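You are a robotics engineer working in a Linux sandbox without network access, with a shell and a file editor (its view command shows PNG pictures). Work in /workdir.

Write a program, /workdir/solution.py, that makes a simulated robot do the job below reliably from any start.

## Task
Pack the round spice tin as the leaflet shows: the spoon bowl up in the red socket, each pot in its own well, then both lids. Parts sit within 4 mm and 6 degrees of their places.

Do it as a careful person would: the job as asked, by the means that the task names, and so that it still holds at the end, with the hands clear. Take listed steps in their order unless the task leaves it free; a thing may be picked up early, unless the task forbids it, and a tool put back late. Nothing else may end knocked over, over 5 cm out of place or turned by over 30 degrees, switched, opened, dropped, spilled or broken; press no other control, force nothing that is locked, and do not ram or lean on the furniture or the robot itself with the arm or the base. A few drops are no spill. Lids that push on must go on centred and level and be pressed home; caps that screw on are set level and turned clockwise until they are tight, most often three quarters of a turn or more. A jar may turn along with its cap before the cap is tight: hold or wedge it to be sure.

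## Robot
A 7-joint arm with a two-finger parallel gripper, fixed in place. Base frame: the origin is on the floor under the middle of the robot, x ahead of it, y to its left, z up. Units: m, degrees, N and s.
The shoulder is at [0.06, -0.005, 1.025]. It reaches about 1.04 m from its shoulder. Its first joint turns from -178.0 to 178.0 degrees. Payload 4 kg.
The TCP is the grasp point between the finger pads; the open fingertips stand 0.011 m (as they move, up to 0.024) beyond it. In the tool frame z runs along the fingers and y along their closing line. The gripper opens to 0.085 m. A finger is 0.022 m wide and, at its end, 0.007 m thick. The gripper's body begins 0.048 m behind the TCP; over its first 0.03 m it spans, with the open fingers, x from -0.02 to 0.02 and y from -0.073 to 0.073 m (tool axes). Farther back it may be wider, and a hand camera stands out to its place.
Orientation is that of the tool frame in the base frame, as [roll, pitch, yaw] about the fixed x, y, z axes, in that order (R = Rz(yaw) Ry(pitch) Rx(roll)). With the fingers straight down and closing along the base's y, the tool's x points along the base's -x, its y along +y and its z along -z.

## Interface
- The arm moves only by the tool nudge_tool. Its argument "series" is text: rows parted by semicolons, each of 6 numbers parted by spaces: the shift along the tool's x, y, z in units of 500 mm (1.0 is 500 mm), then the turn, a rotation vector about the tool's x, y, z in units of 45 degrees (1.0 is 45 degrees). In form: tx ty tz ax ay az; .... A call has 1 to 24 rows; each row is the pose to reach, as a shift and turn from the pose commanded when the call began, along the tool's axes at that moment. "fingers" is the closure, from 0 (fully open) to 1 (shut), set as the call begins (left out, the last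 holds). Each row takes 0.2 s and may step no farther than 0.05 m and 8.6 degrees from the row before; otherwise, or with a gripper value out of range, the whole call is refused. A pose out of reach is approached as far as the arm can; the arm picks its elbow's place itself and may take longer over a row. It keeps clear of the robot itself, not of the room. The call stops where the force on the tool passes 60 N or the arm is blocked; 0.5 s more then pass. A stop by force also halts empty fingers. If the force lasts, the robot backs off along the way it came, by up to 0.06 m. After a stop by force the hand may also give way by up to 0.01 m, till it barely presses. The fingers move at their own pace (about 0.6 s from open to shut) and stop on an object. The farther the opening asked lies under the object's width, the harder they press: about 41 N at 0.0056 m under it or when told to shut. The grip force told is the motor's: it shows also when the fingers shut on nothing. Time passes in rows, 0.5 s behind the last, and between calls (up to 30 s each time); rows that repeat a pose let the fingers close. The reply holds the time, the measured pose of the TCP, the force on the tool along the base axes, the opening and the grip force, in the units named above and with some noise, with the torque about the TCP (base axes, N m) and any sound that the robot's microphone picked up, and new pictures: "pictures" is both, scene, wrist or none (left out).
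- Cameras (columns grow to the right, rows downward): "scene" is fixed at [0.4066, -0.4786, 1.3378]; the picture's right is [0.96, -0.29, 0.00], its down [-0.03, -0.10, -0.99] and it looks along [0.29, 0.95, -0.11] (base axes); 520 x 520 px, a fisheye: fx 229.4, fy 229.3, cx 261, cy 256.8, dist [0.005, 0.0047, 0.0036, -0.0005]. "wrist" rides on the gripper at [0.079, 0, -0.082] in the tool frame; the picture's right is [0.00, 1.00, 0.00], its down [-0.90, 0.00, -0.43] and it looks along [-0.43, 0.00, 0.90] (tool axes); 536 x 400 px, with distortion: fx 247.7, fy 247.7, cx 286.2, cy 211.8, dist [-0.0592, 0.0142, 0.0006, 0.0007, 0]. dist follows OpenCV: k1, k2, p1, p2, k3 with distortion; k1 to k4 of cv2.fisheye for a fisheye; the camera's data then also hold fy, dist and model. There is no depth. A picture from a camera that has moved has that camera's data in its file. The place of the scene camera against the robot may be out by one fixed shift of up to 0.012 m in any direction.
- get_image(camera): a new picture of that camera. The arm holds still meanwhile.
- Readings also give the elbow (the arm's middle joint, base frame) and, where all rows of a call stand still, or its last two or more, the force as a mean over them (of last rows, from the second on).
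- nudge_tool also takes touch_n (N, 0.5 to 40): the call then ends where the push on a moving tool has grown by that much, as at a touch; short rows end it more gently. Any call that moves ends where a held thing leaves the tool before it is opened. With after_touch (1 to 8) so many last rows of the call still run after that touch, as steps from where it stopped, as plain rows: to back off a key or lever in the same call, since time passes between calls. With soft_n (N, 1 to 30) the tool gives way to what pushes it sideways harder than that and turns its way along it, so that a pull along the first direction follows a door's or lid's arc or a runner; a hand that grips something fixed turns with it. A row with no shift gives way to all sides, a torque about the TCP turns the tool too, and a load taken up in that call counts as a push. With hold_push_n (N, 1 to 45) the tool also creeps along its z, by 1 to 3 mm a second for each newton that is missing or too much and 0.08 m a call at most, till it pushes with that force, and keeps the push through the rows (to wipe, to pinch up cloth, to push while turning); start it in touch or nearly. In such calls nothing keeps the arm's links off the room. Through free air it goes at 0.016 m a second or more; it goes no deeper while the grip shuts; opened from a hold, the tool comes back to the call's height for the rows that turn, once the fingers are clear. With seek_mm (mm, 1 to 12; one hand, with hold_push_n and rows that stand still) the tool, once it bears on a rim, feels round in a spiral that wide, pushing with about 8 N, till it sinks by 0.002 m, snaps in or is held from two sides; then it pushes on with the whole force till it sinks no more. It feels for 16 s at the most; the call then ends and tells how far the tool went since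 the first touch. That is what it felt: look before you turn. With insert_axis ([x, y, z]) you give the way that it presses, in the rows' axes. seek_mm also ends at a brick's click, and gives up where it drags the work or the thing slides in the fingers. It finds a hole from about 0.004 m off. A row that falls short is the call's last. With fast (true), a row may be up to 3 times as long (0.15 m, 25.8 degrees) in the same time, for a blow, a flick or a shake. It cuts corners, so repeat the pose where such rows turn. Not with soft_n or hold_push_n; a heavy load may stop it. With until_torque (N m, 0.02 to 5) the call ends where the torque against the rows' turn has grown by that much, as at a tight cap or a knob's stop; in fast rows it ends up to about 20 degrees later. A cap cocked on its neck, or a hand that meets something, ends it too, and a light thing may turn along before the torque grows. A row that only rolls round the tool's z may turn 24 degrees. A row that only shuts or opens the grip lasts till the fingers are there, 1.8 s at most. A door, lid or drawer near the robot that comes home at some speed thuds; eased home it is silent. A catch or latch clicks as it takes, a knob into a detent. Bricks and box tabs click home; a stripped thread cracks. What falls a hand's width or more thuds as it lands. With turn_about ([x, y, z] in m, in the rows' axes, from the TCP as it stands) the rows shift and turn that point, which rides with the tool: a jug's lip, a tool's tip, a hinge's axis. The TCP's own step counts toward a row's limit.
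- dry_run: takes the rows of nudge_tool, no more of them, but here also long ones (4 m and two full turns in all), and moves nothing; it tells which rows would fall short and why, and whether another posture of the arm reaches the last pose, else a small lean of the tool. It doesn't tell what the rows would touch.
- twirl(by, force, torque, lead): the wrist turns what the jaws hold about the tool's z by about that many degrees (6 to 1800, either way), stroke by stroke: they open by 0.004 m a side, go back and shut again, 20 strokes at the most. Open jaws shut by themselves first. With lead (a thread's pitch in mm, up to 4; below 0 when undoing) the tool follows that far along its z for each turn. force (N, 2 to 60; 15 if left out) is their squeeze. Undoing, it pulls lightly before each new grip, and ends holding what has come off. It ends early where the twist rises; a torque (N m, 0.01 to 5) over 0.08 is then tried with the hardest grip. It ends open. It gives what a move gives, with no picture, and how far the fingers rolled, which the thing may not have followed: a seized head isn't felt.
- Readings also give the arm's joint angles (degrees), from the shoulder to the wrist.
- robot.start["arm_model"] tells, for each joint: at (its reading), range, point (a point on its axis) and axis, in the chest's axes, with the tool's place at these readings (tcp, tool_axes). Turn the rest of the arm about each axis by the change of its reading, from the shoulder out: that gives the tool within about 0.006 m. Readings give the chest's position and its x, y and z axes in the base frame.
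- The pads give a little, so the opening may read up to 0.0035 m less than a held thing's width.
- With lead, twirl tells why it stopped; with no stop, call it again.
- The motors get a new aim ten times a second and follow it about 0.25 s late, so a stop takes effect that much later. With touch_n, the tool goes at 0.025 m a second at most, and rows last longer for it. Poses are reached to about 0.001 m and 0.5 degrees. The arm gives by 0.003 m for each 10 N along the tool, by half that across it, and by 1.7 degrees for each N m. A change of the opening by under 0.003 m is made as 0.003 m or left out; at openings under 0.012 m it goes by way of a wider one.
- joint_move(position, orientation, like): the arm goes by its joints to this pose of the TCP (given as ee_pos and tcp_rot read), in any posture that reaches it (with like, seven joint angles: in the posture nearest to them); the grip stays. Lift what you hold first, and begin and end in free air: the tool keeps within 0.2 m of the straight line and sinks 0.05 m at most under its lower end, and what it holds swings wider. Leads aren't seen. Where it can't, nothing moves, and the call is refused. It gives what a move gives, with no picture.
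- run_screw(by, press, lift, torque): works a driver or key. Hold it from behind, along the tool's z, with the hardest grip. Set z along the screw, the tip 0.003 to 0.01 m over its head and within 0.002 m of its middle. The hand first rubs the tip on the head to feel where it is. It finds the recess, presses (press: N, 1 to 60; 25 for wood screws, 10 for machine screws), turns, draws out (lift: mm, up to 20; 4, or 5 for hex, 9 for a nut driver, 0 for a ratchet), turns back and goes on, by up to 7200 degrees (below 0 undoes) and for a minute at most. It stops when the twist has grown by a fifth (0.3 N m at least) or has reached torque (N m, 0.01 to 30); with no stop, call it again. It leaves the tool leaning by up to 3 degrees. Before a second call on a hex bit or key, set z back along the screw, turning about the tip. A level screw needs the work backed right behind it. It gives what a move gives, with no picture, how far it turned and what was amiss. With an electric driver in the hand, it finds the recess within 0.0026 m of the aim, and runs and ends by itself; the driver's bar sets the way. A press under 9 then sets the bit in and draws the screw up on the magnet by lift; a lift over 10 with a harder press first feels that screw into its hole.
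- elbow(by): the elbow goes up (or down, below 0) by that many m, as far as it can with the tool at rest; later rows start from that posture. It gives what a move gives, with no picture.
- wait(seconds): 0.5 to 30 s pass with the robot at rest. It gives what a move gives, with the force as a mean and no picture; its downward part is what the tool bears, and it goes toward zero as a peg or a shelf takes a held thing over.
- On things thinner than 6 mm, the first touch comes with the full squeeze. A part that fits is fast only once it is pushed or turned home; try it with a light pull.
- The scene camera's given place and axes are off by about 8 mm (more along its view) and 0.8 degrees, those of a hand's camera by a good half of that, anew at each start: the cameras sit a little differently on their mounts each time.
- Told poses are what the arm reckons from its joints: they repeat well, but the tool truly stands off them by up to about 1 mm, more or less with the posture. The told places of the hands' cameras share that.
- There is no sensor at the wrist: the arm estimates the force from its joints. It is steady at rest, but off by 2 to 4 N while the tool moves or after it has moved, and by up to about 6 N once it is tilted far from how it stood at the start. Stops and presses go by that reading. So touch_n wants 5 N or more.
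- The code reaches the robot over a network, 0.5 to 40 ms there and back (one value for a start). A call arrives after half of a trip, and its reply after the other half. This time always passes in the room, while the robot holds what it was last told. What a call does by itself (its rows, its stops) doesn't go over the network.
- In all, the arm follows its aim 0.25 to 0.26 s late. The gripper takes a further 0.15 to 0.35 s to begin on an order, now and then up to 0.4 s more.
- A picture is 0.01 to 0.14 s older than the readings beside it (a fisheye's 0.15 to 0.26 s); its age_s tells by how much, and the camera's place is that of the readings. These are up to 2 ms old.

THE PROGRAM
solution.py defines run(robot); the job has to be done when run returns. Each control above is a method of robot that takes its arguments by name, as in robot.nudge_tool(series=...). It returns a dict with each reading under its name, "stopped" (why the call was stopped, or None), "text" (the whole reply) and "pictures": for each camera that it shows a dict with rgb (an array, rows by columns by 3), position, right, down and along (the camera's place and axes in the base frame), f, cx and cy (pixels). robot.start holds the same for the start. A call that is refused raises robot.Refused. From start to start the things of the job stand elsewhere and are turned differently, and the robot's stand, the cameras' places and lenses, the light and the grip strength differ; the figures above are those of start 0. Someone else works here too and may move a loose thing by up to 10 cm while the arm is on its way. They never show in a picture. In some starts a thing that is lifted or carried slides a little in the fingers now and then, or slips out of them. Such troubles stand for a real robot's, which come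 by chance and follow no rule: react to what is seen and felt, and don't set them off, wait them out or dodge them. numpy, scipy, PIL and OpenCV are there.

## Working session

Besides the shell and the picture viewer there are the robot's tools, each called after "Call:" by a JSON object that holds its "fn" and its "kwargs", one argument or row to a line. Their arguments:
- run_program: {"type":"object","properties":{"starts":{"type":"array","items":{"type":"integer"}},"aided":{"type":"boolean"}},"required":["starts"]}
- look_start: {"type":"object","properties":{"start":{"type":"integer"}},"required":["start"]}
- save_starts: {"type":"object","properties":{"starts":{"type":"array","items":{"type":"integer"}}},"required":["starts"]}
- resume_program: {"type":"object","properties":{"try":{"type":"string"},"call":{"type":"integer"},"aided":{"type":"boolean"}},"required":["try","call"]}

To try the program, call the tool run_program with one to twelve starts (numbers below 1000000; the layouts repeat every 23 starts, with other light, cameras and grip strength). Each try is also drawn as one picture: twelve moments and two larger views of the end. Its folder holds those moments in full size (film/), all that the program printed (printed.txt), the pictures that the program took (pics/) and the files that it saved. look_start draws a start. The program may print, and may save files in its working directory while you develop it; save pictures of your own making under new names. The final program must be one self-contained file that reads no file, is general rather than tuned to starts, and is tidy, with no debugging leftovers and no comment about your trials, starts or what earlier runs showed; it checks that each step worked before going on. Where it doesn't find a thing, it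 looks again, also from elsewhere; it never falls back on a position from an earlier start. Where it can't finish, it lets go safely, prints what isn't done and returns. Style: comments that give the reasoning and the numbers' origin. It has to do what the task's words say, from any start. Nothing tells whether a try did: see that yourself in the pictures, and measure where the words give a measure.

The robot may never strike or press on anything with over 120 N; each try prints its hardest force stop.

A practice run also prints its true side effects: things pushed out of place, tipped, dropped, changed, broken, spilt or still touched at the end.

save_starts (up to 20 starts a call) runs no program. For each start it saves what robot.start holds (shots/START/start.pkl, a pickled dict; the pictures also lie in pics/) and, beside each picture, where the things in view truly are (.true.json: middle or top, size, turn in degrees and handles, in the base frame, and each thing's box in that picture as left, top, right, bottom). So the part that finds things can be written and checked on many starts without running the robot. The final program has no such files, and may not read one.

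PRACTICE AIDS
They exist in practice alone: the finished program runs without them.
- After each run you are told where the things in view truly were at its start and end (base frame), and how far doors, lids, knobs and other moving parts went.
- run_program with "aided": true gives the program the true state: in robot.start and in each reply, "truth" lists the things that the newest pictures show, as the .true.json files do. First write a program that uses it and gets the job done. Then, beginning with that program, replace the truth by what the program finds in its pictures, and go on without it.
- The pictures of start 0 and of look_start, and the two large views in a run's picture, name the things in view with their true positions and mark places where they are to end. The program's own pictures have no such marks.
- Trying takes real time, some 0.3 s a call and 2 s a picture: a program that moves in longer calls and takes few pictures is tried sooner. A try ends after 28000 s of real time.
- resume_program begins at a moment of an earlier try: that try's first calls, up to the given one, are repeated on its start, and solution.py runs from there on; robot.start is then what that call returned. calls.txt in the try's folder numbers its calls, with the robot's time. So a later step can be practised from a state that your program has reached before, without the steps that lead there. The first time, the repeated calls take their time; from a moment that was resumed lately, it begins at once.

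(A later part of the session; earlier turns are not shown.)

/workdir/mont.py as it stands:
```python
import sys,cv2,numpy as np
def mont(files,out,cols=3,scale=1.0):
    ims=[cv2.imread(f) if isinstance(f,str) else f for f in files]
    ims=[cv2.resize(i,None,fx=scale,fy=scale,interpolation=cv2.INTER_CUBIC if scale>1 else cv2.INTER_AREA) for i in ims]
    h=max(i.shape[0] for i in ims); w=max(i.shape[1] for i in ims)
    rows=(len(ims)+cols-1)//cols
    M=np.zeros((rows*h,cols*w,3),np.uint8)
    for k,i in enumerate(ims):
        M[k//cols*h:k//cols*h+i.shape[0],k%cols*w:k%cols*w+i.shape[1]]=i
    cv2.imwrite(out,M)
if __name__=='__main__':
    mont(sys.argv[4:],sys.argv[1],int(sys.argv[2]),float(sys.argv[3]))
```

```bash
cd /workdir && cat src/e_arm.py src/z_debug.py
```

```text
# ------------------------------------------------------------------------------------------ moving

class Arm:
    """Moves to poses in the base frame. Every move starts from the measured pose and is checked."""

    def __init__(self, robot):
        self.robot, self.reply = robot, robot.start
        self.width = None       # of what the fingers hold

    @property
    def tool(self):
        return tool_pose(self.reply)

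    def unfold(self, tool):
        """Takes the elbow-up posture with a straight wrist, which `reachable` and `twist` assume."""
        angles = Rotation.from_matrix(tool.axes).as_euler('xyz', degrees=True)
        self.reply = self.robot.joint_move(position=tool.at.tolist(), orientation=angles.tolist(),
                                           like=[float(azimuth(tool.at)), 20, 0, 80, 0, 55, 0])

    def send(self, poses, gap=None, **options):
        steps = [self.tool.inverse() @ pose for pose in poses]
        series = ';'.join(' '.join('%.5f' % v for v in (*step.at / 0.5, *rotvec(step.axes) / 45)) for step in steps)
        if gap is not None:
            options['fingers'] = float(np.clip(1 - gap / OPEN, 0, 1))
        self.reply = self.robot.nudge_tool(series=series, **options)
        if self.width and self.reply['finger_gap'] < self.width - 0.007:
            self.width = None
            raise Trouble('it slipped out of the fingers')

    def path(self, goal, step, allowed=lambda tool: True):
        """Poses along the straightest allowed way; the hand turns the way round that its last joint can."""
        start = self.tool
        first, last = (azimuth(pose.at) + twist(pose) for pose in (start, goal))
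        leaning = turn('z', -first) @ start.axes
        change = rotvec(turn('z', -last) @ goal.axes @ leaning.T)
        angle = np.hypot(np.linalg.norm(change), last - first)
        count = int(max(np.linalg.norm(goal.at - start.at) / step, angle / 8)) + 1      # a row: 50 mm, 8.6 degrees
        while count < 120:
            poses = [nearest(Pose(start.at + t * (goal.at - start.at),
                                  turn('z', first + t * (last - first)) @ spin(t * change) @ leaning), allowed)
                     for t in np.arange(1, count + 1) / count]
            steps = [a.inverse() @ b for a, b in zip([start] + poses, poses)]
            if all(np.linalg.norm(s.at) < 0.048 and np.linalg.norm(rotvec(s.axes)) < 8.4 for s in steps):
                return poses
            count += 1 + count // 4
        raise Trouble('there is no way there')

    def move(self, goal, step=0.04, allowed=lambda tool: True, gap=None, picture=False):
        """A move through free air. A picture needs the arm at rest, so the last pose is repeated."""
        for _ in range(5):      # long ways take several calls, and a pressed arm first springs back
            poses = self.path(goal, step, allowed)
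            if len(poses) > 22:
                self.send(poses[:22], gap)
            else:
                self.send(poses + poses[-1:] * (2 if picture else 1), gap, pictures='wrist' if picture else 'none')
            if self.reply['stopped']:
                raise Trouble('the arm was stopped: %s' % self.reply['stopped'])
            off = self.tool.inverse() @ poses[-1]
            if len(poses) <= 22 and np.linalg.norm(off.at) < 0.003 and np.linalg.norm(rotvec(off.axes)) < 1.5:
                return
        raise Trouble('the arm did not get there')

    def feel(self, goal, force=7):
        """Goes toward the pose until it touches. The force reading errs by up to 4 N while moving."""
        poses = self.path(goal, max(0.003, np.linalg.norm(goal.at - self.tool.at) / 22))
        self.send(poses[:24], touch_n=force)
        return bool(self.reply['stopped'])

    def press(self):
        """Push fits take up to 45 N. The arm gives about 1 mm a newton, which is taken back afterwards."""
        if not self.feel(self.tool.shifted(-0.045 * UP), 40):
            self.send([self.tool.shifted(0.045 * UP)] * 2)

    def fingers(self, gap):
        """They take up to 0.75 s to begin and 0.6 s to move."""
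        self.width = None
        self.send([self.tool] * 5, gap)

    def grip(self, width):
        self.fingers(0.0)
        gap = self.reply['finger_gap']
        if abs(gap - width) > 0.003:
            raise Trouble('the fingers closed to %.1f mm, not on its %.0f mm' % (1000 * gap, 1000 * width))
        self.width = width


# ---- development wrapper (not part of the final program)
import pickle as _pk, traceback as _tb, time as _time
_TN = {'spoon': 'brass spice spoon', 'clear lid': 'clear inner lid', 'steel lid': 'steel tin lid', 'tin': 'round spice tin', **{c: c + ' spice pot' for c in WELLS}}
_LOG, _T, _F = [], {}, []
class _Rob:
    def __init__(s, r): s.r = r; s.start = r.start; s.Refused = r.Refused
    def __getattr__(s, k):
        def f(**kw):
            rep = getattr(s.r, k)(**kw)
            import inspect
            where = '>'.join(fr.function for fr in inspect.stack(0)[1:12][::-1] if fr.function not in ('w', 'run', '_run', 'send', '<listcomp>', '<module>', '_run_code', '_run_module_as_main', 'travel', 'look_from', 'pack', 'attempt', '<genexpr>'))
            keep = dict(rep)
            if rep.get('pictures'): keep['pictures'] = {c: {**p, 'rgb': cv2.imencode('.png', np.asarray(p['rgb'], np.uint8), [16, 1])[1]} for c, p in rep['pictures'].items()}
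            _LOG.append((k, kw, keep, where))
            _T.update({t['name']: t for t in rep.get('truth', [])})
            _F.append('%d %s t%.1f %s gap%.1f F%s %s %s %s' % (len(_LOG), where, rep.get('time_s', 0), rep.get('ee_pos'), 1000 * rep.get('finger_gap', 0), rep.get('force'), rep.get('stopped') or '', rep.get('sound', ''), 'PIC' if rep.get('pictures') else ''))
            return rep
        return f
def _err(name, pose, foot):
    t = _T.get(_TN[name])
    if not t or 'foot_top_z' not in t: return ''
    mid = pose((0, 0, t['size'][2] / 2 - foot))
    return '%s tilt %.0f/%d' % (np.round((mid - t['centre']) * 1000, 1), pose.tilt, t['tilt'])
def _watch(cls, fn, after):
    old = getattr(cls, fn)
    def w(self, *a, **k):
        r = old(self, *a, **k); _F.append('   %s %s' % (fn, after(self, r, *a))); return r
    setattr(cls, fn, w)
_watch(Scene, 'confirm', lambda s, r, v, n: '%s %s %s' % (n, r, _err(n, s.poses[n], KINDS[n].foot)))
_watch(Scene, 'find', lambda s, r, v, n, a: '%s %s %s' % (n, r, _err(n, s.poses[n], KINDS[n].foot) if n in s.poses else ''))
_watch(Scene, 'follow_tin', lambda s, r, *a: '%s %s' % (r, _err('tin', s.tin, TIN_HEIGHT)))
_watch(Scene, 'orient_tin', lambda s, r, *a: '%s %s yaw %.1f/%s' % (r, _err('tin', s.tin, TIN_HEIGHT), wrap(bearing(s.tin.axes[:, 0]) + 90), _T.get(_TN['tin'], {}).get('yaw')))
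_watch(Scene, 'plan_grasp', lambda s, r, n: '%s lean %.0f twist %.0f gap %.3f' % (n, leaning(r[0]), twist(s.poses[n] @ r[0]), r[1]))
_watch(Job, 'follow_load', lambda s, r, v: '%s %s %s' % (s.held, r, _err(s.held, v.tool @ s.grip.inverse(), KINDS[s.held].foot)))
_watch(Scene, 'seated', lambda s, r, v, n: '%s %s' % (n, r))
def _spoon(s):
    t = _T.get(_TN['spoon'])
    if not t: return ''
    q = s.scene.tin.inverse()(t['centre']) * 1000
    return 'x %.1f y %.1f tilt %d yaw %.0f' % (q[0] - 78, q[1], t['tilt'], wrap(t['yaw'] - bearing(s.scene.tin.axes[:, 0]) - 90))
_watch(Job, 'settle_spoon', lambda s, r: '%s %s' % (r, _spoon(s)))
_watch(Scene, 'find_fallen', lambda s, r, v, n, a: '%s %s' % (n, _err(n, r[n], KINDS[n].foot) if r else None))
_fit = fit
def fit(views, outline, pose, *a, **k):
    r = _fit(views, outline, pose, *a, **k)
    import sys
    who = sys._getframe(1).f_code.co_name
    if who in ('confirm', 'follow_tin', 'orient_tin', 'follow_load', 'seated', 'settle_spoon'):
        _F.append('      fit %s %.2f %s %s' % (who, r[1], np.round((pose.inverse() @ r[0]).at * 1000, 1), np.round(rotvec((pose.inverse() @ r[0]).axes), 1)))
    return r
_print = print
def print(*a):
    _F.append('PRINT ' + ' '.join(map(str, a))); _print('[%d]' % len(_LOG), *a)
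_run = run
def run(robot):
    try: _run(_Rob(robot))
    except Exception: print(_tb.format_exc()[-900:])
    finally:
        if getattr(robot, 'replay', False) is not True:
            _pk.dump(({k: v for k, v in robot.start.items() if k != 'pictures'}, _LOG), open('log.pkl', 'wb')); open('full.txt', 'w').write('\n'.join(_F) + '\n')
```

```bash
cd /workdir && cat src/f_job.py; cat x_spoon.py
```

```text
# ----------------------------------------------------------------------------------------- the job

# Looks over the table, 0.36 m above it, with the camera straight down; and from elsewhere.
SURVEYS = [[Pose(np.array([x, y, z]), attitude(0, lean)) for y in ys] for x, z, lean, ys in (
    (0.52, 1.14, 24, (-0.15, 0.12, 0.42)), (0.54, 1.07, 22, (0.47, 0.26, 0.02, -0.24)))]


def aim(point, distance, side, lean, high=12):
    """The tool pose whose camera has the point that many degrees over its axis, clear of the fingers."""
    axes = attitude(side, lean)
    return Pose(point - axes @ (distance * turn('y', high - CAMERA_TILT) @ UP + CAMERA), axes)


class Job:
    def __init__(self, robot):
        self.arm, self.scene = Arm(robot), Scene()
        self.mount, self.white = upright((0, 0, 0)), None
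        self.held = self.grip = None        # the thing in the hand, and the tool's pose in its frame
        self.prepared = False

    # ----------------------------------------------------------------------------------- travelling

    def load_points(self, tool):
        return (tool @ self.grip.inverse())(trace(KINDS[self.held].held, UP + unit(0))[0])

    def allowed(self, tool):
        """For poses on the way: within reach, and with hand and load off the leaflet."""
        points = tool(hand_points(self.arm.reply['finger_gap']))
        if self.held:
            points = np.r_[points, self.load_points(tool)]
        return reachable(tool) and (not self.scene.leaflet or self.scene.off_leaflet(points) > 0.015)

    def aloft(self, tool):
        return self.scene.aloft(tool, self.held, self.grip) if self.scene.tin else tool

    def lift(self):
        high = self.aloft(self.arm.tool)
        if high.at[2] > self.arm.tool.at[2] + 0.005:
            self.arm.move(high, step=0.02, allowed=reachable)

    def travel(self, tool, **options):
        """Straight up first, then across to over that pose. A hand that leans far swings round righted."""
        self.lift()
        for end in (self.arm.tool, tool):
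            if abs(leaning(end)) > 47:
                self.arm.move(self.aloft(Pose(end.at, attitude(heading(end), 0))), allowed=self.allowed)
        self.arm.move(self.aloft(tool), allowed=self.allowed, **options)

    # -------------------------------------------------------------------------------------- looking

    def view(self):
        view = View(self.arm.reply, self.mount, self.white)
        self.white = view.white
        return view

    def look_from(self, tool):
        self.travel(tool, gap=None if self.held else OPEN, picture=True)
        return self.view()

    def look_down(self, point, side=0):
        """From 0.24 m straight above the point; a held thing keeps the hand's lean."""
        side += azimuth(point)
        if not self.held:
            return self.look_from(aim(point, 0.24, side, CAMERA_TILT - 12))
        axes = turn('z', side - heading(self.arm.tool)) @ self.arm.tool.axes
        return self.without_load(self.look_from(Pose(point + 0.28 * UP - axes @ CAMERA - 0.03 * unit(side), axes)))

    def without_load(self, view):
        if self.held in (None, 'clear lid'):
            return view
        return view.variant(seen=~view.covered(self.load_points(view.tool)))

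    def prepare(self):
        """Calibrates the camera and finds everything."""
        scene = self.scene
        self.arm.unfold(SURVEYS[0][1])
        # The mount shows only when the hand turns and leans, so it also circles the table's middle.
        circle = [aim(np.array([0.6, 0.12, scene.board]), 0.33, side, lean) for side, lean in
                  ((0, 30), (70, 30), (140, 0), (70, 0), (0, -5), (-70, 30), (-130, 0))]
        replies = []
        for tool in [SURVEYS[0][k] for k in (1, 0, 2)] + circle:
            self.look_from(tool)
            replies.append(self.arm.reply)
        self.mount, meetings = calibrate([View(reply, upright((0, 0, 0)), self.white) for reply in replies])
        if meetings < 100:
            raise Trouble('the hand camera could not be calibrated')
        views = [View(reply, self.mount, self.white) for reply in replies[:3]]
        scene.find_leaflet(views)
        scene.find_tin(views, WORK_AREA)
        self.locate_tin()
        scene.board = scene.tin.at[2] - TIN_HEIGHT
        for name in ('spoon', 'red', 'clear lid', 'steel lid'):
            scene.find(views, name, WORK_AREA)
        self.prepared = True

    def locate_tin(self, first_side=0):
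        """Measures the tin's place and turn from straight above it; gives that view."""
        scene = self.scene
        for attempt, side in enumerate((first_side, 0, 60, -60, 0, 90)):
            if scene.tin:
                was = scene.tin.at
                view = self.look_down(was - 0.07 * UP, side)
                if scene.find_tin([view], square(was, 0.13)):
                    if level(scene.tin.at - was) < 0.02 and scene.orient_tin(view):
                        return view
                    continue
            if not self.held:
                scene.find_tin([self.look_from(tool) for tool in SURVEYS[attempt % 2]], WORK_AREA)
        raise Trouble('the tin was not found')

    def locate(self, name):
        """Finds a thing where it was, else near there, else anywhere; gives views of it from above."""
        scene, handled = self.scene, name in self.scene.homes
        for survey in SURVEYS + [None]:
            for _ in range(3):
                if name not in scene.poses:
                    break
                was = scene.poses[name].at
                views = [self.look_down(was)]
                if handled:     # it may lie at any height, which takes a second, slanting look
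                    views.append(self.look_from(aim(was, 0.2, azimuth(was) + 30, 40)))
                if not scene.find(views, name, square(was, 0.13)):
                    del scene.poses[name]
                elif level(scene.poses[name].at - was) < 0.03:
                    if not handled or scene.confirm(views, name):
                        return views
                    del scene.poses[name]
            if survey:
                scene.find([self.look_from(tool) for tool in survey], name, WORK_AREA)
        raise Trouble('it was not found')

    def follow_load(self, view):
        """Measures how the held thing sits in the fingers, in which it may have slid or turned."""
        kind, pose = KINDS[self.held], view.tool @ self.grip.inverse()
        if kind is SPOON:
            pose, score = fit([view.brass()], kind.held, pose, (0, 0.001, 0.002), (4, 4, 0),
                              blurs=(2, 1, 1, 1, 0, 0, 0, 0))
        else:
            # One picture shows depth and tilt less well than the grasp did, unless they have changed:
            # it can sink in the fingers, or swing about them, 10 mm up the knob.
            pose = pose @ upright((0, 0, 0), heading(view.tool) - bearing(pose.axes[:, 0]))
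            still, score = fit([view], kind.held, pose, (0.001, 0.0005, 0), blurs=(1, 0, 0, 0, 0))
            slid, better = fit([view], kind.held, pose, (0.0007, 0.0007, 0.003), (2, 5, 0), kind.knob + 0.01)
            pose, score = (slid, better) if better > score + 0.05 else (still, score)
        if score > 0.28:
            self.grip = pose.inverse() @ view.tool
        return score > 0.28

    # --------------------------------------------------------------------------- picking and placing

    def pick(self, name):
        scene = self.scene
        views = self.locate(name)
        grip, gap = scene.plan_grasp(name)
        tool = scene.poses[name] @ grip
        self.travel(scene.aloft(tool, name, grip), gap=gap)
        # A last look with the fingertips just over it: it may have been moved meanwhile.
        over = 0.045 if scene.poses[name].tilt > 50 else 0.032
        self.arm.move(tool.shifted(over * UP), step=0.025, picture=True)
        if not scene.confirm(views + [self.view()], name):
            raise Trouble('it was not where it had been seen')
        pose = scene.poses[name]
        scene.homes.setdefault(name, pose)
        tool = pose @ grip
        self.arm.move(tool.shifted((over - 0.008) * UP))
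        self.arm.feel(tool, 10)
        if np.linalg.norm(self.arm.tool.at - tool.at) > 0.005:
            raise Trouble('the fingers met something on the way down')
        self.arm.grip(KINDS[name].width)
        held = self.arm.tool.inverse() @ scene.poses.pop(name)
        self.held, self.grip = name, Pose(held.at * (1, 0, 1), held.axes).inverse()     # the pads centre it
        self.lift()

    def line_up(self, name):
        """Brings the held thing over its place, with both seen in one picture; gives the tool's goal."""
        scene = self.scene
        for _ in range(4):
            tool, cost = scene.plan_placing(name, self.grip, scene.goal(name))
            if cost == np.inf:
                raise Trouble('there is no room or reach for the hand')
            short = 0.06 if name == 'steel lid' else 0       # it hides the tin, so look from short of it
            view = self.look_from(tool.shifted(-short * unit(heading(tool))))
            self.follow_load(view)
            if not scene.follow_tin(self.without_load(view), 0 if short else 0.001):
                self.locate_tin()
                continue
            tool, cost = scene.plan_placing(name, self.grip, scene.goal(name), [heading(tool)])
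            if cost < np.inf:
                return tool
        raise Trouble('it could not be lined up')

    def place(self, name):
        scene, kind = self.scene, KINDS[name]

        def before_entry(tool, clear):
            return tool.at_height((scene.goal(name) @ self.grip).at[2] + kind.entry + clear)

        # If it catches on an edge it is lifted, lined up afresh, and tried a little to the side.
        for aside in ((0, 0), (0, 0), (0.0015, 0), (-0.0015, 0), (0, 0.0015), (0, -0.0015)):
            tool = self.line_up(name)
            self.arm.move(self.aloft(tool), allowed=reachable)
            self.arm.feel(before_entry(tool, 0.007), 10)
            if self.arm.tool.at[2] > before_entry(tool, 0.015).at[2]:
                continue
            if kind is SPOON:       # its tip swings easily, and shows best just over the socket
                self.arm.move(self.arm.tool, picture=True)
                view = self.view()
                if not (self.follow_load(view) and scene.follow_tin(view)):
                    continue
                tool, cost = scene.plan_placing(name, self.grip, scene.goal(name))
                if cost == np.inf:
                    continue
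            tool = tool.shifted(np.r_[aside, 0])
            self.arm.move(before_entry(tool, 0.005), step=0.01)
            self.arm.feel(tool if kind is SPOON else tool.shifted(-0.006 * UP))
            if self.arm.tool.at[2] < tool.at[2] + kind.slack:
                if kind is STEEL_LID:
                    self.arm.press()
                return self.let_go()
        raise Trouble('it would not go in')

    def let_go(self, spare=RELEASE):
        name = self.held
        self.scene.poses[name] = upright((self.arm.tool @ self.grip.inverse()).at)
        self.held = self.grip = None
        self.arm.fingers(KINDS[name].width + spare)
        self.lift()

    def put_down(self):
        """Sets the held thing down where it or one like it stood at first; failing that, right below."""
        scene, kind = self.scene, KINDS[self.held]
        tool, cost = cheapest(scene.plan_placing(self.held, self.grip, home, least=0.005)
                              for name, home in scene.homes.items() if KINDS[name] is kind)
        if cost < np.inf:
            self.travel(tool)
        else:
            tool = self.arm.tool
        self.arm.feel(tool.at_height(scene.board))
        self.let_go(2 * RELEASE)

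    # ------------------------------------------------------------------------------ setting to rights

    def stand_pot(self):
        """Stands up a pot that was taken lying.

        It tips over only past 48 degrees, so it may be let go up to 30 short of upright, which
        keeps the hand's lean moderate.
        """
        lean = leaning(self.grip)
        short = np.sign(lean) * np.clip(abs(lean) - 50, 0, 30)
        self.grip = Pose(np.zeros(3), spin(-short * self.grip.axes[:, 1])) @ self.grip
        self.put_down()

    def swing_spoon(self):
        """Brings a spoon that was taken lying into line with the fingers.

        Held by its bowl's edges it swivels, so its handle is hung into the tin and drawn out over the
        rim by a hand that leans 60 degrees. With the bowl 27 mm over the rim, the 47 mm handle stays
        off the tin's ledge and ends at 55 degrees.
        """
        sign, bowl = np.sign(leaning(self.grip)), self.grip.inverse().at
        ways = [[Pose(self.scene.tin.at + 0.027 * UP - sign * out * unit(side) - axes @ bowl, axes)
                 for out in (0.04, 0.145)] for side in range(0, 360, 15) for axes in [attitude(side, 60 * sign)]]
        ways = [way for way in ways if all(map(self.allowed, way + [self.aloft(way[0])]))]
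        if not ways:
            raise Trouble('there is no room or reach for the hand')
        start, end = min(ways, key=lambda way: abs(twist(way[0])))
        self.travel(start)
        self.arm.move(start, step=0.02)
        self.arm.feel(end, 10)
        axes = attitude(0, 5 * sign)
        self.grip = Pose(-axes @ bowl, axes)

    def settle_spoon(self):
        """Whether the spoon stands in the socket. It can lean there by 8 degrees, and is then set upright."""
        scene = self.scene
        for tries_left in (3, 2, 1, 0):
            self.locate_tin()
            tool, cost = cheapest(scene.plan_placing('spoon', grip_pose(SPOON, 0, lean), scene.goal('spoon'))
                                  for lean in (-10, -5, 0))
            view = self.look_from(tool)
            goal = scene.goal('spoon')
            pose, score = fit([view.brass()], SPOON.outline, goal, (0.003, 0.0015, 0), (0, 0, 8))
            if score < 0.33 or not scene.follow_tin(view):
                return False
            off = scene.goal('spoon').inverse()(pose.at)
            # Upright within 2 mm; at 6 degrees the bowl would be 4 mm from the socket's axis.
            if level(off) < 0.002 or not tries_left and level(off - (0.0016, 0, 0)) < 0.004:
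                return True
            if tries_left and cost < np.inf:
                # Led inward and back out by its bowl, its handle is wiped upright on the socket's sides.
                inward = goal.axes[:, 0]
                tool = tool.shifted(scene.goal('spoon').at - goal.at + max(off[0], 0) * inward)
                self.travel(tool, gap=SPOON.width + RELEASE)
                self.arm.move(tool.shifted(0.02 * UP), step=0.025)
                self.arm.feel(tool, 10)
                self.arm.grip(SPOON.width)
                for bowl in (0.004, 0):
                    self.arm.move(tool.shifted((bowl - off[0]) * inward + 0.0015 * UP), step=0.002)
                self.arm.fingers(SPOON.width + RELEASE)
        raise Trouble('it leans in the socket')

    def recover(self):
        """Leaves the hand empty and high."""
        if self.held and self.arm.reply['finger_gap'] > 0.0015:
            return self.put_down()
        if self.held:       # it fell, so the search begins under the hand
            self.scene.poses[self.held] = upright(self.arm.tool.at).at_height(self.scene.homes[self.held].at[2])
        self.held = self.grip = None
        if self.arm.reply['finger_force'] > 1:
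            self.arm.fingers(self.arm.reply['finger_gap'] + RELEASE)
        self.arm.width = None
        self.lift()

    # ---------------------------------------------------------------------------------------- steps

    def check(self, name):
        """Looks over a placed lid or all placed pots. What isn't seated, seen from two sides, is to be done again."""
        scene = self.scene
        doubts = [pot for pot in scene.packed if pot in WELLS] if name in WELLS else [name]
        for side in (0, 70):
            view = self.locate_tin(side) if name in WELLS else self.look_down(scene.tin.at - 0.07 * UP, side)
            if name == 'clear lid':
                scene.follow_tin(view)
            doubts = [thing for thing in doubts if not scene.seated(view, thing)]
            if not doubts:
                return
        self.reopen(doubts)

    def reopen(self, names):
        for name in names:
            self.scene.packed.remove(name)
            self.scene.poses[name] = self.scene.goal(name)
        raise Trouble('not in place: ' + ', '.join(names))

    def pack(self, name):
        """One attempt at a step; for a pot that has fallen over, it ends with standing it up."""
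        scene = self.scene
        if name == 'spoon' and name in scene.homes and self.settle_spoon():
            return scene.packed.append(name)
        if name == 'clear lid' and name not in scene.homes and not self.settle_spoon():      # before it is covered
            self.reopen(['spoon'])
        self.pick(name)
        if abs(leaning(self.grip)) > 50:
            if name != 'spoon':
                return self.stand_pot()
            self.swing_spoon()
        self.place(name)
        if name == 'spoon' and not self.settle_spoon():
            raise Trouble('it is not in the socket')
        scene.packed.append(name)
        if name != 'spoon':
            self.check(name)

    def open_steps(self):
        return [name for name in STEPS if name not in self.scene.packed]


def run(robot):
    job, attempts = Job(robot), Counter()

    def attempt(label, action, *arguments):
        try:
            action(*arguments)
        except (Trouble, robot.Refused) as trouble:
            print('%s: %s' % (label, trouble))
            return False
        return True

    while job.open_steps():
        step = job.open_steps()[0] if job.prepared else 'first look'
        attempts[step] += 1
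        if attempts[step] > 8:
            break
        if not (attempt(step, job.pack, step) if job.prepared else attempt(step, job.prepare)):
            any(attempt('letting go', job.recover) for _ in range(3))
    attempt('withdrawing', job.travel, SURVEYS[0][1])
    print('Not done: %s.' % ', '.join(job.open_steps()) if job.open_steps() else 'The tin is packed and closed.')
def _until(job, name, n=5):
    for k in range(n):
        try:
            job.pack(name)
            if name in job.scene.packed: return k + 1
        except Trouble as e:
            print(name, e)
            try: job.recover()
            except Trouble as e: print('recover', e); job.recover()
    return 0
def _run(robot):
    job = Job(robot); job.prepare(); sc = job.scene
    rng = np.random.default_rng(int(robot.start['ee_pos'][0] * 1e4))
    for k in range(5):
        n = _until(job, 'spoon')
        print('RES', k, 'attempts', n, _spoon(job))
        if not n or k == 4: break
        sc.packed.clear()
        tool = cheapest(sc.plan_placing('spoon', grip_pose(SPOON, 0, lean), sc.goal('spoon')) for lean in (-10, -5, 0))[0]
        job.travel(tool, gap=0.023); job.arm.feel(tool, 10); job.arm.fingers(0)
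        job.held, job.grip = 'spoon', sc.goal('spoon').inverse() @ job.arm.tool
        home = sc.homes['spoon'].shifted(np.r_[rng.normal(0, 0.002, 2), 0.018 + rng.uniform(0.005, 0.03)])
        t = Pose(home.at, home.axes @ turn('y', 15)) @ job.grip if 0 else Pose(home.at, attitude(rng.uniform(-30, 30), 0) @ job.grip.axes.T) @ job.grip
        job.travel(t); job.arm.move(t, allowed=reachable); job.arm.fingers(0.03); job.arm.fingers(0); job.recover()
```

```bash
cd /workdir && ls runs | sed 's/_start.*//' | uniq -c | tr '\n' ' '; echo; ls runs | grep -E '^01[3-6]'; for d in runs/015_*; do echo == $d; [ -f $d/printed.txt ] && head -c 1500 $d/printed.txt; done; cat sm.py rl.py t15.py
```

```text
      1 003       1 004       1 005       2 006       6 007       1 008      10 009       1 010       1 011       1 012       3 013      12 014       6 015       4 016 
013_start0
013_start2
013_start7
014_start1
014_start10
014_start11
014_start12
014_start13
014_start14
014_start15
014_start16
014_start3
014_start4
014_start6
014_start8
015_start1
015_start10
015_start13
015_start17
015_start2
015_start9
016_start13
016_start17
016_start2
016_start9
== runs/015_start1
== runs/015_start10
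== runs/015_start13
[50] 2 it slipped out of the fingers
== runs/015_start17
[20] 0 it slipped out of the fingers
== runs/015_start2
[100] 5 it slipped out of the fingers
== runs/015_start9
import sys,re
from rl import *
for d in sorted(sum([glob.glob('/workdir/runs/%s*'%a) for a in sys.argv[1:]],[])):
    name=d.split('/')[-1]; R=Run(name)
    N=len(R.L); out=name+' '
    if any('truth' in l[2] for l in R.L):
        for n in STEPS:
            last=max([i for i,l in enumerate(R.L) if any(t['name']==TN[n] for t in l[2].get('truth',[]))],default=None)
            if last is None: out+=' %s ?'%n[:3]; continue
            T=R.truth(last+1); t=T[TN[n]]; sc=Scene(); sc.tin=R.tpose(last+1,'tin'); g=sc.goal(n); p=R.tpose(last+1,n)
            out+=' %s %.1f/%.0f/%d'%(n[:3],1000*level(p.at-g.at),1000*(p.at-g.at)[2],t['tilt'])+('y%.0f'%wrap(bearing(p.axes[:,0])-bearing(g.axes[:,0])) if n=='spoon' else '')
    print(out)
    txt=open(d+'/full.txt').read(); o='    '
    for k in ('confirm','follow_tin','orient_tin','follow_load','seated','settle_spoon'):
        v=sorted(float(x) for x in re.findall(r'fit %s (\S+)'%k,txt)); o+=' %s %s'%(k,v[:3])
    print(o)
"""helpers on new-style logs"""
import pickle,glob,cv2,numpy as np
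from core import *
from mont import mont
np.set_printoptions(precision=2,suppress=True,linewidth=200)
TN = {'spoon': 'brass spice spoon', 'clear lid': 'clear inner lid', 'steel lid': 'steel tin lid', 'tin': 'round spice tin', **{c: c + ' spice pot' for c in WELLS}}
class Run:
    def __init__(s,name):
        s.dir=sorted(glob.glob('/workdir/runs/%s*'%name))[0]; s.start,s.L=pickle.load(open(s.dir+'/log.pkl','rb')); s.pics=[i+1 for i,l in enumerate(s.L) if l[2].get('pictures')]; s._m=None
    def reply(s,n):
        r=dict(s.L[n-1][2]); r['pictures']={c:{**p,'rgb':cv2.imdecode(p['rgb'],1)} for c,p in r['pictures'].items()}; return r
    def where(s,n): return s.L[n-1][3]
    def calib(s):
        if s._m is None:
            import os
            f=s.dir+'/mount.pkl'
            if os.path.exists(f): a,b,s.white=pickle.load(open(f,'rb')); s._m=Pose(a,b)
            else:
                I=upright((0,0,0)); w=View(s.reply(s.pics[0]),I).white
                s._m=calibrate([View(s.reply(n),I,w) for n in s.pics[:10]])[0]; s.white=w; pickle.dump((s._m.at,s._m.axes,w),open(f,'wb'))
        return s._m
    def view(s,n): return View(s.reply(n),s.calib(),s.white)
    def truth(s,n):
        T={}
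        for l in s.L[:n]: T.update({t['name']:t for t in l[2].get('truth',[])})
        return T
    def tpose(s,n,name):
        t=s.truth(n)[TN[name]]; foot=TIN_HEIGHT if name=='tin' else KINDS[name].foot
        return upright(np.array(t['centre'])+(foot-t['size'][2]/2)*UP,t.get('yaw',0)+(-90 if name=='tin' else 90))
def draw(v,items=(),k=2,gain=True):
    im=v.image.astype(np.float32)
    if gain: im=255*np.clip(im/np.percentile(im,99),0,1)**0.8
    im=cv2.resize(im.astype(np.uint8),None,fx=k,fy=k,interpolation=cv2.INTER_CUBIC)
    for j,(ol,p) in enumerate(items):
        for u in v.project(p(trace(ol,p.inverse()(v.camera.at))[0])): cv2.circle(im,tuple(np.round((u+.5)*k-.5).astype(int).tolist()),1,[(255,0,255),(0,255,0),(0,255,255),(255,255,0)][j%4],-1)
    return im
def save(ims,out,cols=2):
    h=max(i.shape[0] for i in ims); w=max(i.shape[1] for i in ims); rows=-(-len(ims)//cols); M=np.zeros((rows*h,cols*w,3),np.uint8)
    for j,i in enumerate(ims): M[j//cols*h:j//cols*h+i.shape[0],j%cols*w:j%cols*w+i.shape[1]]=i
    cv2.imwrite(out,M[...,::-1])
import sys
from rl import *
R=Run(sys.argv[1]); a,b=int(sys.argv[2]),int(sys.argv[3]); name=sys.argv[4] if len(sys.argv)>4 else 'spoon'
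for n in range(a,b+1):
    r=R.L[n-1][2]; t=[t for t in r.get('truth',[]) if t['name']==TN[name]]
    tool=tool_pose(r)
    print(n,R.where(n)[-28:],'gap %.1f f %.0f'%(r['finger_gap']*1000,r['finger_force']),'head %.0f lean %.0f'%(heading(tool),leaning(tool)),*([t[0]['centre'],t[0]['yaw'],t[0]['tilt'],'in tool',np.round(tool.inverse()(t[0]['centre'])*1000,1)] if t else []))
```

```bash
cd /workdir && diff src_v1/c_things.py src/c_things.py; grep -n "def place" -A42 src_v1/f_job.py; cat t7.py; cat ed.py
```

```text
24c24,26
< SOCKET = [ring(0.0073, SOCKET_MOUTH[2], count=24, centre=SOCKET_MOUTH)]
---
> # The spoon's handle has 3.3 mm of play in the socket. Its bowl weighs it outward, so it stands
> # upright only against the socket's outer side.
> SPOON_SPOT = np.array([SOCKET_MOUTH[0] + 0.0016, 0.0, 0.0])
71c73
< # knob, so it is held by the bowl's edges, with the fingertips 4 mm under their widest place.
---
> # knob, so it is held by the bowl's edges.
74c76
<              foot=0.047, knob=-0.006, width=0.016, radius=0.009, seat=TIN_FLOOR + 0.047, entry=0.020, slack=0.004)
---
>              foot=0.047, knob=-0.006, width=0.016, radius=0.009, seat=TIN_FLOOR + 0.047, entry=0.025, slack=0.004)
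75a78,81
> 
> # A pot or the spoon that has fallen over lies with its x up and its z toward any side.
> LYING = [turn('zyz', (180, 90, side)) for side in range(0, 360, 10)]
> LYING_POT = [cylinder(0.0245, -0.037, -0.0058, 12), cylinder(0.0248, -0.0058, 0, 6), cylinder(0.0072, 0.002, 0.016, 6)]
180:    def place(self, name):
181-        scene, kind = self.scene, KINDS[name]
182-        # If it catches on an edge it is lifted, lined up afresh, and tried a little to the side.
183-        for aside in ((0, 0), (0, 0), (0.0015, 0), (-0.0015, 0), (0, 0.0015), (0, -0.0015)):
184-            tool = self.line_up(name)
185-            self.arm.move(scene.aloft(tool, name, self.grip), allowed=reachable)
186-            self.arm.feel(tool.shifted((kind.entry + 0.007) * UP), 10)
187-            if kind is SPOON:       # its tip swings easily, and shows best just over the socket
188-                self.arm.move(self.arm.tool, picture=True)
189-                view = self.view()
190-                if not (self.follow_load(view) and scene.follow_tin(view)):
191-                    continue
192-                tool = scene.plan_placing(name, self.grip, scene.goal(name), [heading(tool)])[0]
193-            tool = tool.shifted(np.r_[aside, 0])
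194-            if self.arm.tool.at[2] > tool.at[2] + kind.entry + 0.015:
195-                continue
196-            self.arm.move(tool.shifted((kind.entry + 0.005) * UP), step=0.01)
197-            self.arm.feel(tool if kind is SPOON else tool.shifted(-0.006 * UP))
198-            if self.arm.tool.at[2] < tool.at[2] + kind.slack:
199-                if kind is STEEL_LID:
200-                    self.arm.press()
201-                return self.let_go()
202-        raise Trouble('it would not go in')
203-
204-    def let_go(self):
205-        name = self.held
206-        self.scene.poses[name] = self.arm.tool @ self.grip.inverse()
207-        self.held = self.grip = None
208-        self.arm.fingers(KINDS[name].width + RELEASE)
209-        self.lift()
210-
211-    def in_place(self, name, view):
212-        """Whether the view shows the thing seated where it belongs; notes where it shows it."""
213-        kind, goal = KINDS[name], self.scene.goal(name)
214-        if kind is SPOON:       # the socket holds the handle; the bowl sways by 3 mm
215-            pose, score = fit([view.brass()], kind.outline, goal, (0.002, 0.002, 0), (0, 0, 8))
216-            good = score > 0.35 and level(pose.at - goal.at) < 0.006
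217-        else:
218-            pose, score = fit([view], kind.outline, goal, (0.0015, 0.0015, 0))
219-            good = score > 0.3 and level(pose.at - goal.at) < 0.003
220-        if good:
221-            self.scene.poses[name] = pose
222-        return good
from rl import *
import json,time
for s in range(23):
    T={}
    for c in ('scene','wrist'):
        d=json.load(open(f'shots/{s}/pics/000_{c}.true.json')); d=d if isinstance(d,list) else d.get('things',d)
        T.update({t['name']:t for t in d})
    t=T[TN['tin']]; b=np.array(T['long blue board']['centre']) if 'long blue board' in T else np.array([round((t['centre'][0]-0.018)*20)/20+0.018,round((t['centre'][1]-0.024)*20)/20+0.044])
    sc=Scene(); sc.tin=upright(np.r_[t['centre'][:2],0.789+TIN_HEIGHT],t['yaw']-90); sc.leaflet=upright((b[0]+0.13,b[1]+0.19,0.78))
    sc.poses['spoon']=upright((b[0]+0.05,b[1]-0.172,0.84),0)
    sc.poses['yellow']=upright((b[0]-0.05,b[1]-0.172,0.8273),0)
    t0=time.time(); g,gap=sc.plan_grasp('spoon'); tl,c=sc.plan_placing('spoon',g,sc.goal('spoon'))
    t2,c2=cheapest(sc.plan_placing('spoon', grip_pose(SPOON, 0, lean), sc.goal('spoon')) for lean in (0,5,10))
    print(s,'L%.0f drop %.1f tw %.0f>%.0f gap %.3f room %.1f | settle L%.0f drop %.1f'%(leaning(g),1000*((tl@g.inverse()).at-sc.goal('spoon').at)[2],twist(sc.poses['spoon']@g),twist(tl),gap,1000*sc.room(tl,hand_points(0.023),'spoon'),leaning(t2),1000*((t2@grip_pose(SPOON,0,leaning(t2)).inverse()).at-sc.goal('spoon').at)[2]),round(time.time()-t0,1))
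def sub(p,a,b):
    p='/workdir/src/'+p; s=open(p).read(); assert a in s,(p,a); open(p,'w').write(s.replace(a,b))
def between(p,a,b,new):
    p='/workdir/src/'+p; s=open(p).read(); i=s.index(a); j=s.index(b,i) if b else len(s); open(p,'w').write(s[:i]+new+s[j:])
```

```bash
cd /workdir && python t15.py 015_start13 44 51; echo; python t15.py 015_start17 13 21; echo; python t15.py 015_start2 94 101; python t7.py
```

```text
44 move gap 85.2 f 0 head -0 lean -6 [0.505, 0.198, 0.822] -93.0 2 in tool [  4.2   0.5 100.9]
45 pick>move gap 28.4 f 0 head -0 lean -5 [0.505, 0.198, 0.822] -93.0 2 in tool [  5.9  -1.2 141.1]
46 pick>move gap 28.4 f 0 head 0 lean -5 [0.505, 0.198, 0.822] -93.0 2 in tool [-0.5 -1.6 67.5]
47 pick>move gap 28.4 f 0 head -1 lean -5 [0.505, 0.198, 0.822] -93.0 2 in tool [-1.2 -1.4 59.9]
48 pick>feel gap 28.4 f 0 head -1 lean -5 [0.505, 0.198, 0.822] -93.0 2 in tool [-3.6 -0.7 37.6]
49 pick>grip>fingers gap 16.0 f 24 head -1 lean -5 [0.505, 0.198, 0.822] -93.0 1 in tool [-3.7 -0.6 37.5]
50 pick>lift>move gap 0.0 f 17 head -1 lean -5 [0.508, 0.172, 0.805] 38.0 108 in tool [  9.5  26.3 158.3]
51 recover>fingers gap 24.0 f 0 head -1 lean -5 [0.508, 0.172, 0.805] 38.0 108 in tool [  9.4  26.3 158.1]

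13 pick>locate>look_down>move gap 85.2 f 0 head -11 lean 14 [0.668, -0.129, 0.822] -90.0 2 in tool [ 18.    2.  169.4]
14 pick>move gap 38.4 f 0 head -0 lean -5 [0.668, -0.129, 0.822] -90.0 2 in tool [  5.9   0.1 140.4]
15 pick>move gap 38.4 f 0 head -0 lean -5 [0.668, -0.129, 0.822] -90.0 2 in tool [-1.3  1.2 68.1]
16 pick>move gap 38.4 f 0 head 1 lean -5 [0.668, -0.129, 0.822] -90.0 2 in tool [-1.3 -1.3 60.2]
17 pick>feel gap 38.4 f 0 head 1 lean -5 [0.668, -0.129, 0.822] -90.0 2 in tool [-2.6 -0.6 36.8]
18 pick>grip>fingers gap 14.8 f 43 head 1 lean -5 [0.668, -0.129, 0.822] -90.0 2 in tool [-2.6 -0.6 36.9]
19 pick>lift>move gap 14.8 f 43 head 1 lean -5 [0.668, -0.128, 0.926] -90.0 2 in tool [-2.5 -1.2 37.2]
20 place>line_up>move gap 2.9 f 37 head 0 lean -5 [0.542, 0.027, 0.927] 179.0 7 in tool [-0.4 -3.6 35.3]
21 recover>fingers gap 24.1 f 0 head 0 lean -5 [0.537, 0.021, 0.822] 138.0 11 in tool [  3.2   2.8 140.3]

94 pick>lift>move gap 15.5 f 30 head 172 lean -5 [0.608, 0.19, 0.926] 69.0 1 in tool [-2.8 -0.6 38.3]
95 place>line_up>move gap 15.5 f 30 head 176 lean -5 [0.608, 0.191, 0.925] 74.0 1 in tool [-2.4 -0.3 38.2]
96 place>move gap 15.5 f 30 head 176 lean -6 [0.608, 0.19, 0.927] 74.0 1 in tool [-3.1  0.  38. ]
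97 place><lambda>>feel gap 15.5 f 30 head 176 lean -6 [0.608, 0.191, 0.852] 73.0 1 in tool [-2.7 -0.5 37.7]
98 place>move gap 15.5 f 30 head 176 lean -6 [0.608, 0.191, 0.852] 73.0 1 in tool [-2.5 -0.5 38. ]
99 place>move gap 15.5 f 30 head 176 lean -7 [0.609, 0.189, 0.849] 74.0 1 in tool [-2.7 -0.3 37.8]
100 place><lambda>>feel gap 4.7 f 27 head 176 lean -7 [0.606, 0.19, 0.823] -4.0 4 in tool [ 0.5 -0.5 37.4]
101 recover>fingers gap 23.9 f 0 head 176 lean -7 [0.607, 0.191, 0.822] -4.0 2 in tool [-0.5  0.6 38.5]
0 L-5 drop 4.5 tw 2>-17 gap 0.038 room 0.7 | settle L0 drop 8.5 0.1
1 L-5 drop 4.5 tw 7>-14 gap 0.038 room 0.7 | settle L0 drop 8.5 0.1
2 L-5 drop 4.5 tw -3>156 gap 0.038 room 0.7 | settle L0 drop 8.5 0.1
3 L-5 drop 4.5 tw -3>81 gap 0.038 room 0.7 | settle L0 drop 8.5 0.1
4 L0 drop 8.5 tw 11>-3 gap 0.038 room 0.5 | settle L0 drop 8.5 0.2
5 L-5 drop 4.5 tw 2>-15 gap 0.038 room 0.7 | settle L0 drop 8.5 0.1
6 L0 drop 8.5 tw 11>-3 gap 0.038 room 0.5 | settle L0 drop 8.5 0.2
7 L-5 drop 4.5 tw 2>-14 gap 0.038 room 0.7 | settle L0 drop 8.5 0.1
8 L-5 drop 4.5 tw -3>-20 gap 0.038 room 0.7 | settle L0 drop 8.5 0.1
9 L-5 drop 4.5 tw -3>-22 gap 0.038 room 0.7 | settle L0 drop 8.5 0.1
10 L-5 drop 4.5 tw 12>-4 gap 0.038 room 0.7 | settle L0 drop 8.5 0.1
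11 L-5 drop 4.5 tw 2>-14 gap 0.038 room 0.7 | settle L0 drop 8.5 0.2
12 L-5 drop 4.5 tw 6>-8 gap 0.038 room 0.7 | settle L0 drop 8.5 0.2
13 L-5 drop 4.5 tw -8>-28 gap 0.038 room 0.7 | settle L0 drop 8.5 0.2
14 L-5 drop 4.5 tw 2>-15 gap 0.038 room 0.7 | settle L0 drop 8.5 0.1
15 L-5 drop 4.5 tw 7>-9 gap 0.038 room 0.7 | settle L0 drop 8.5 0.1
16 L-5 drop 4.5 tw -8>-28 gap 0.038 room 0.7 | settle L0 drop 8.5 0.1
17 L-5 drop 4.5 tw 11>-3 gap 0.038 room 0.7 | settle L0 drop 8.5 0.1
18 L-5 drop 4.5 tw 11>-3 gap 0.038 room 0.7 | settle L0 drop 8.5 0.1
19 L-5 drop 4.5 tw -7>-25 gap 0.038 room 0.7 | settle L0 drop 8.5 0.1
20 L-5 drop 4.5 tw 11>-3 gap 0.038 room 0.7 | settle L0 drop 8.5 0.1
21 L-5 drop 4.5 tw 2>-14 gap 0.038 room 0.7 | settle L0 drop 8.5 0.1
22 L-5 drop 4.5 tw -2>79 gap 0.038 room 0.7 | settle L0 drop 8.5 0.1
```

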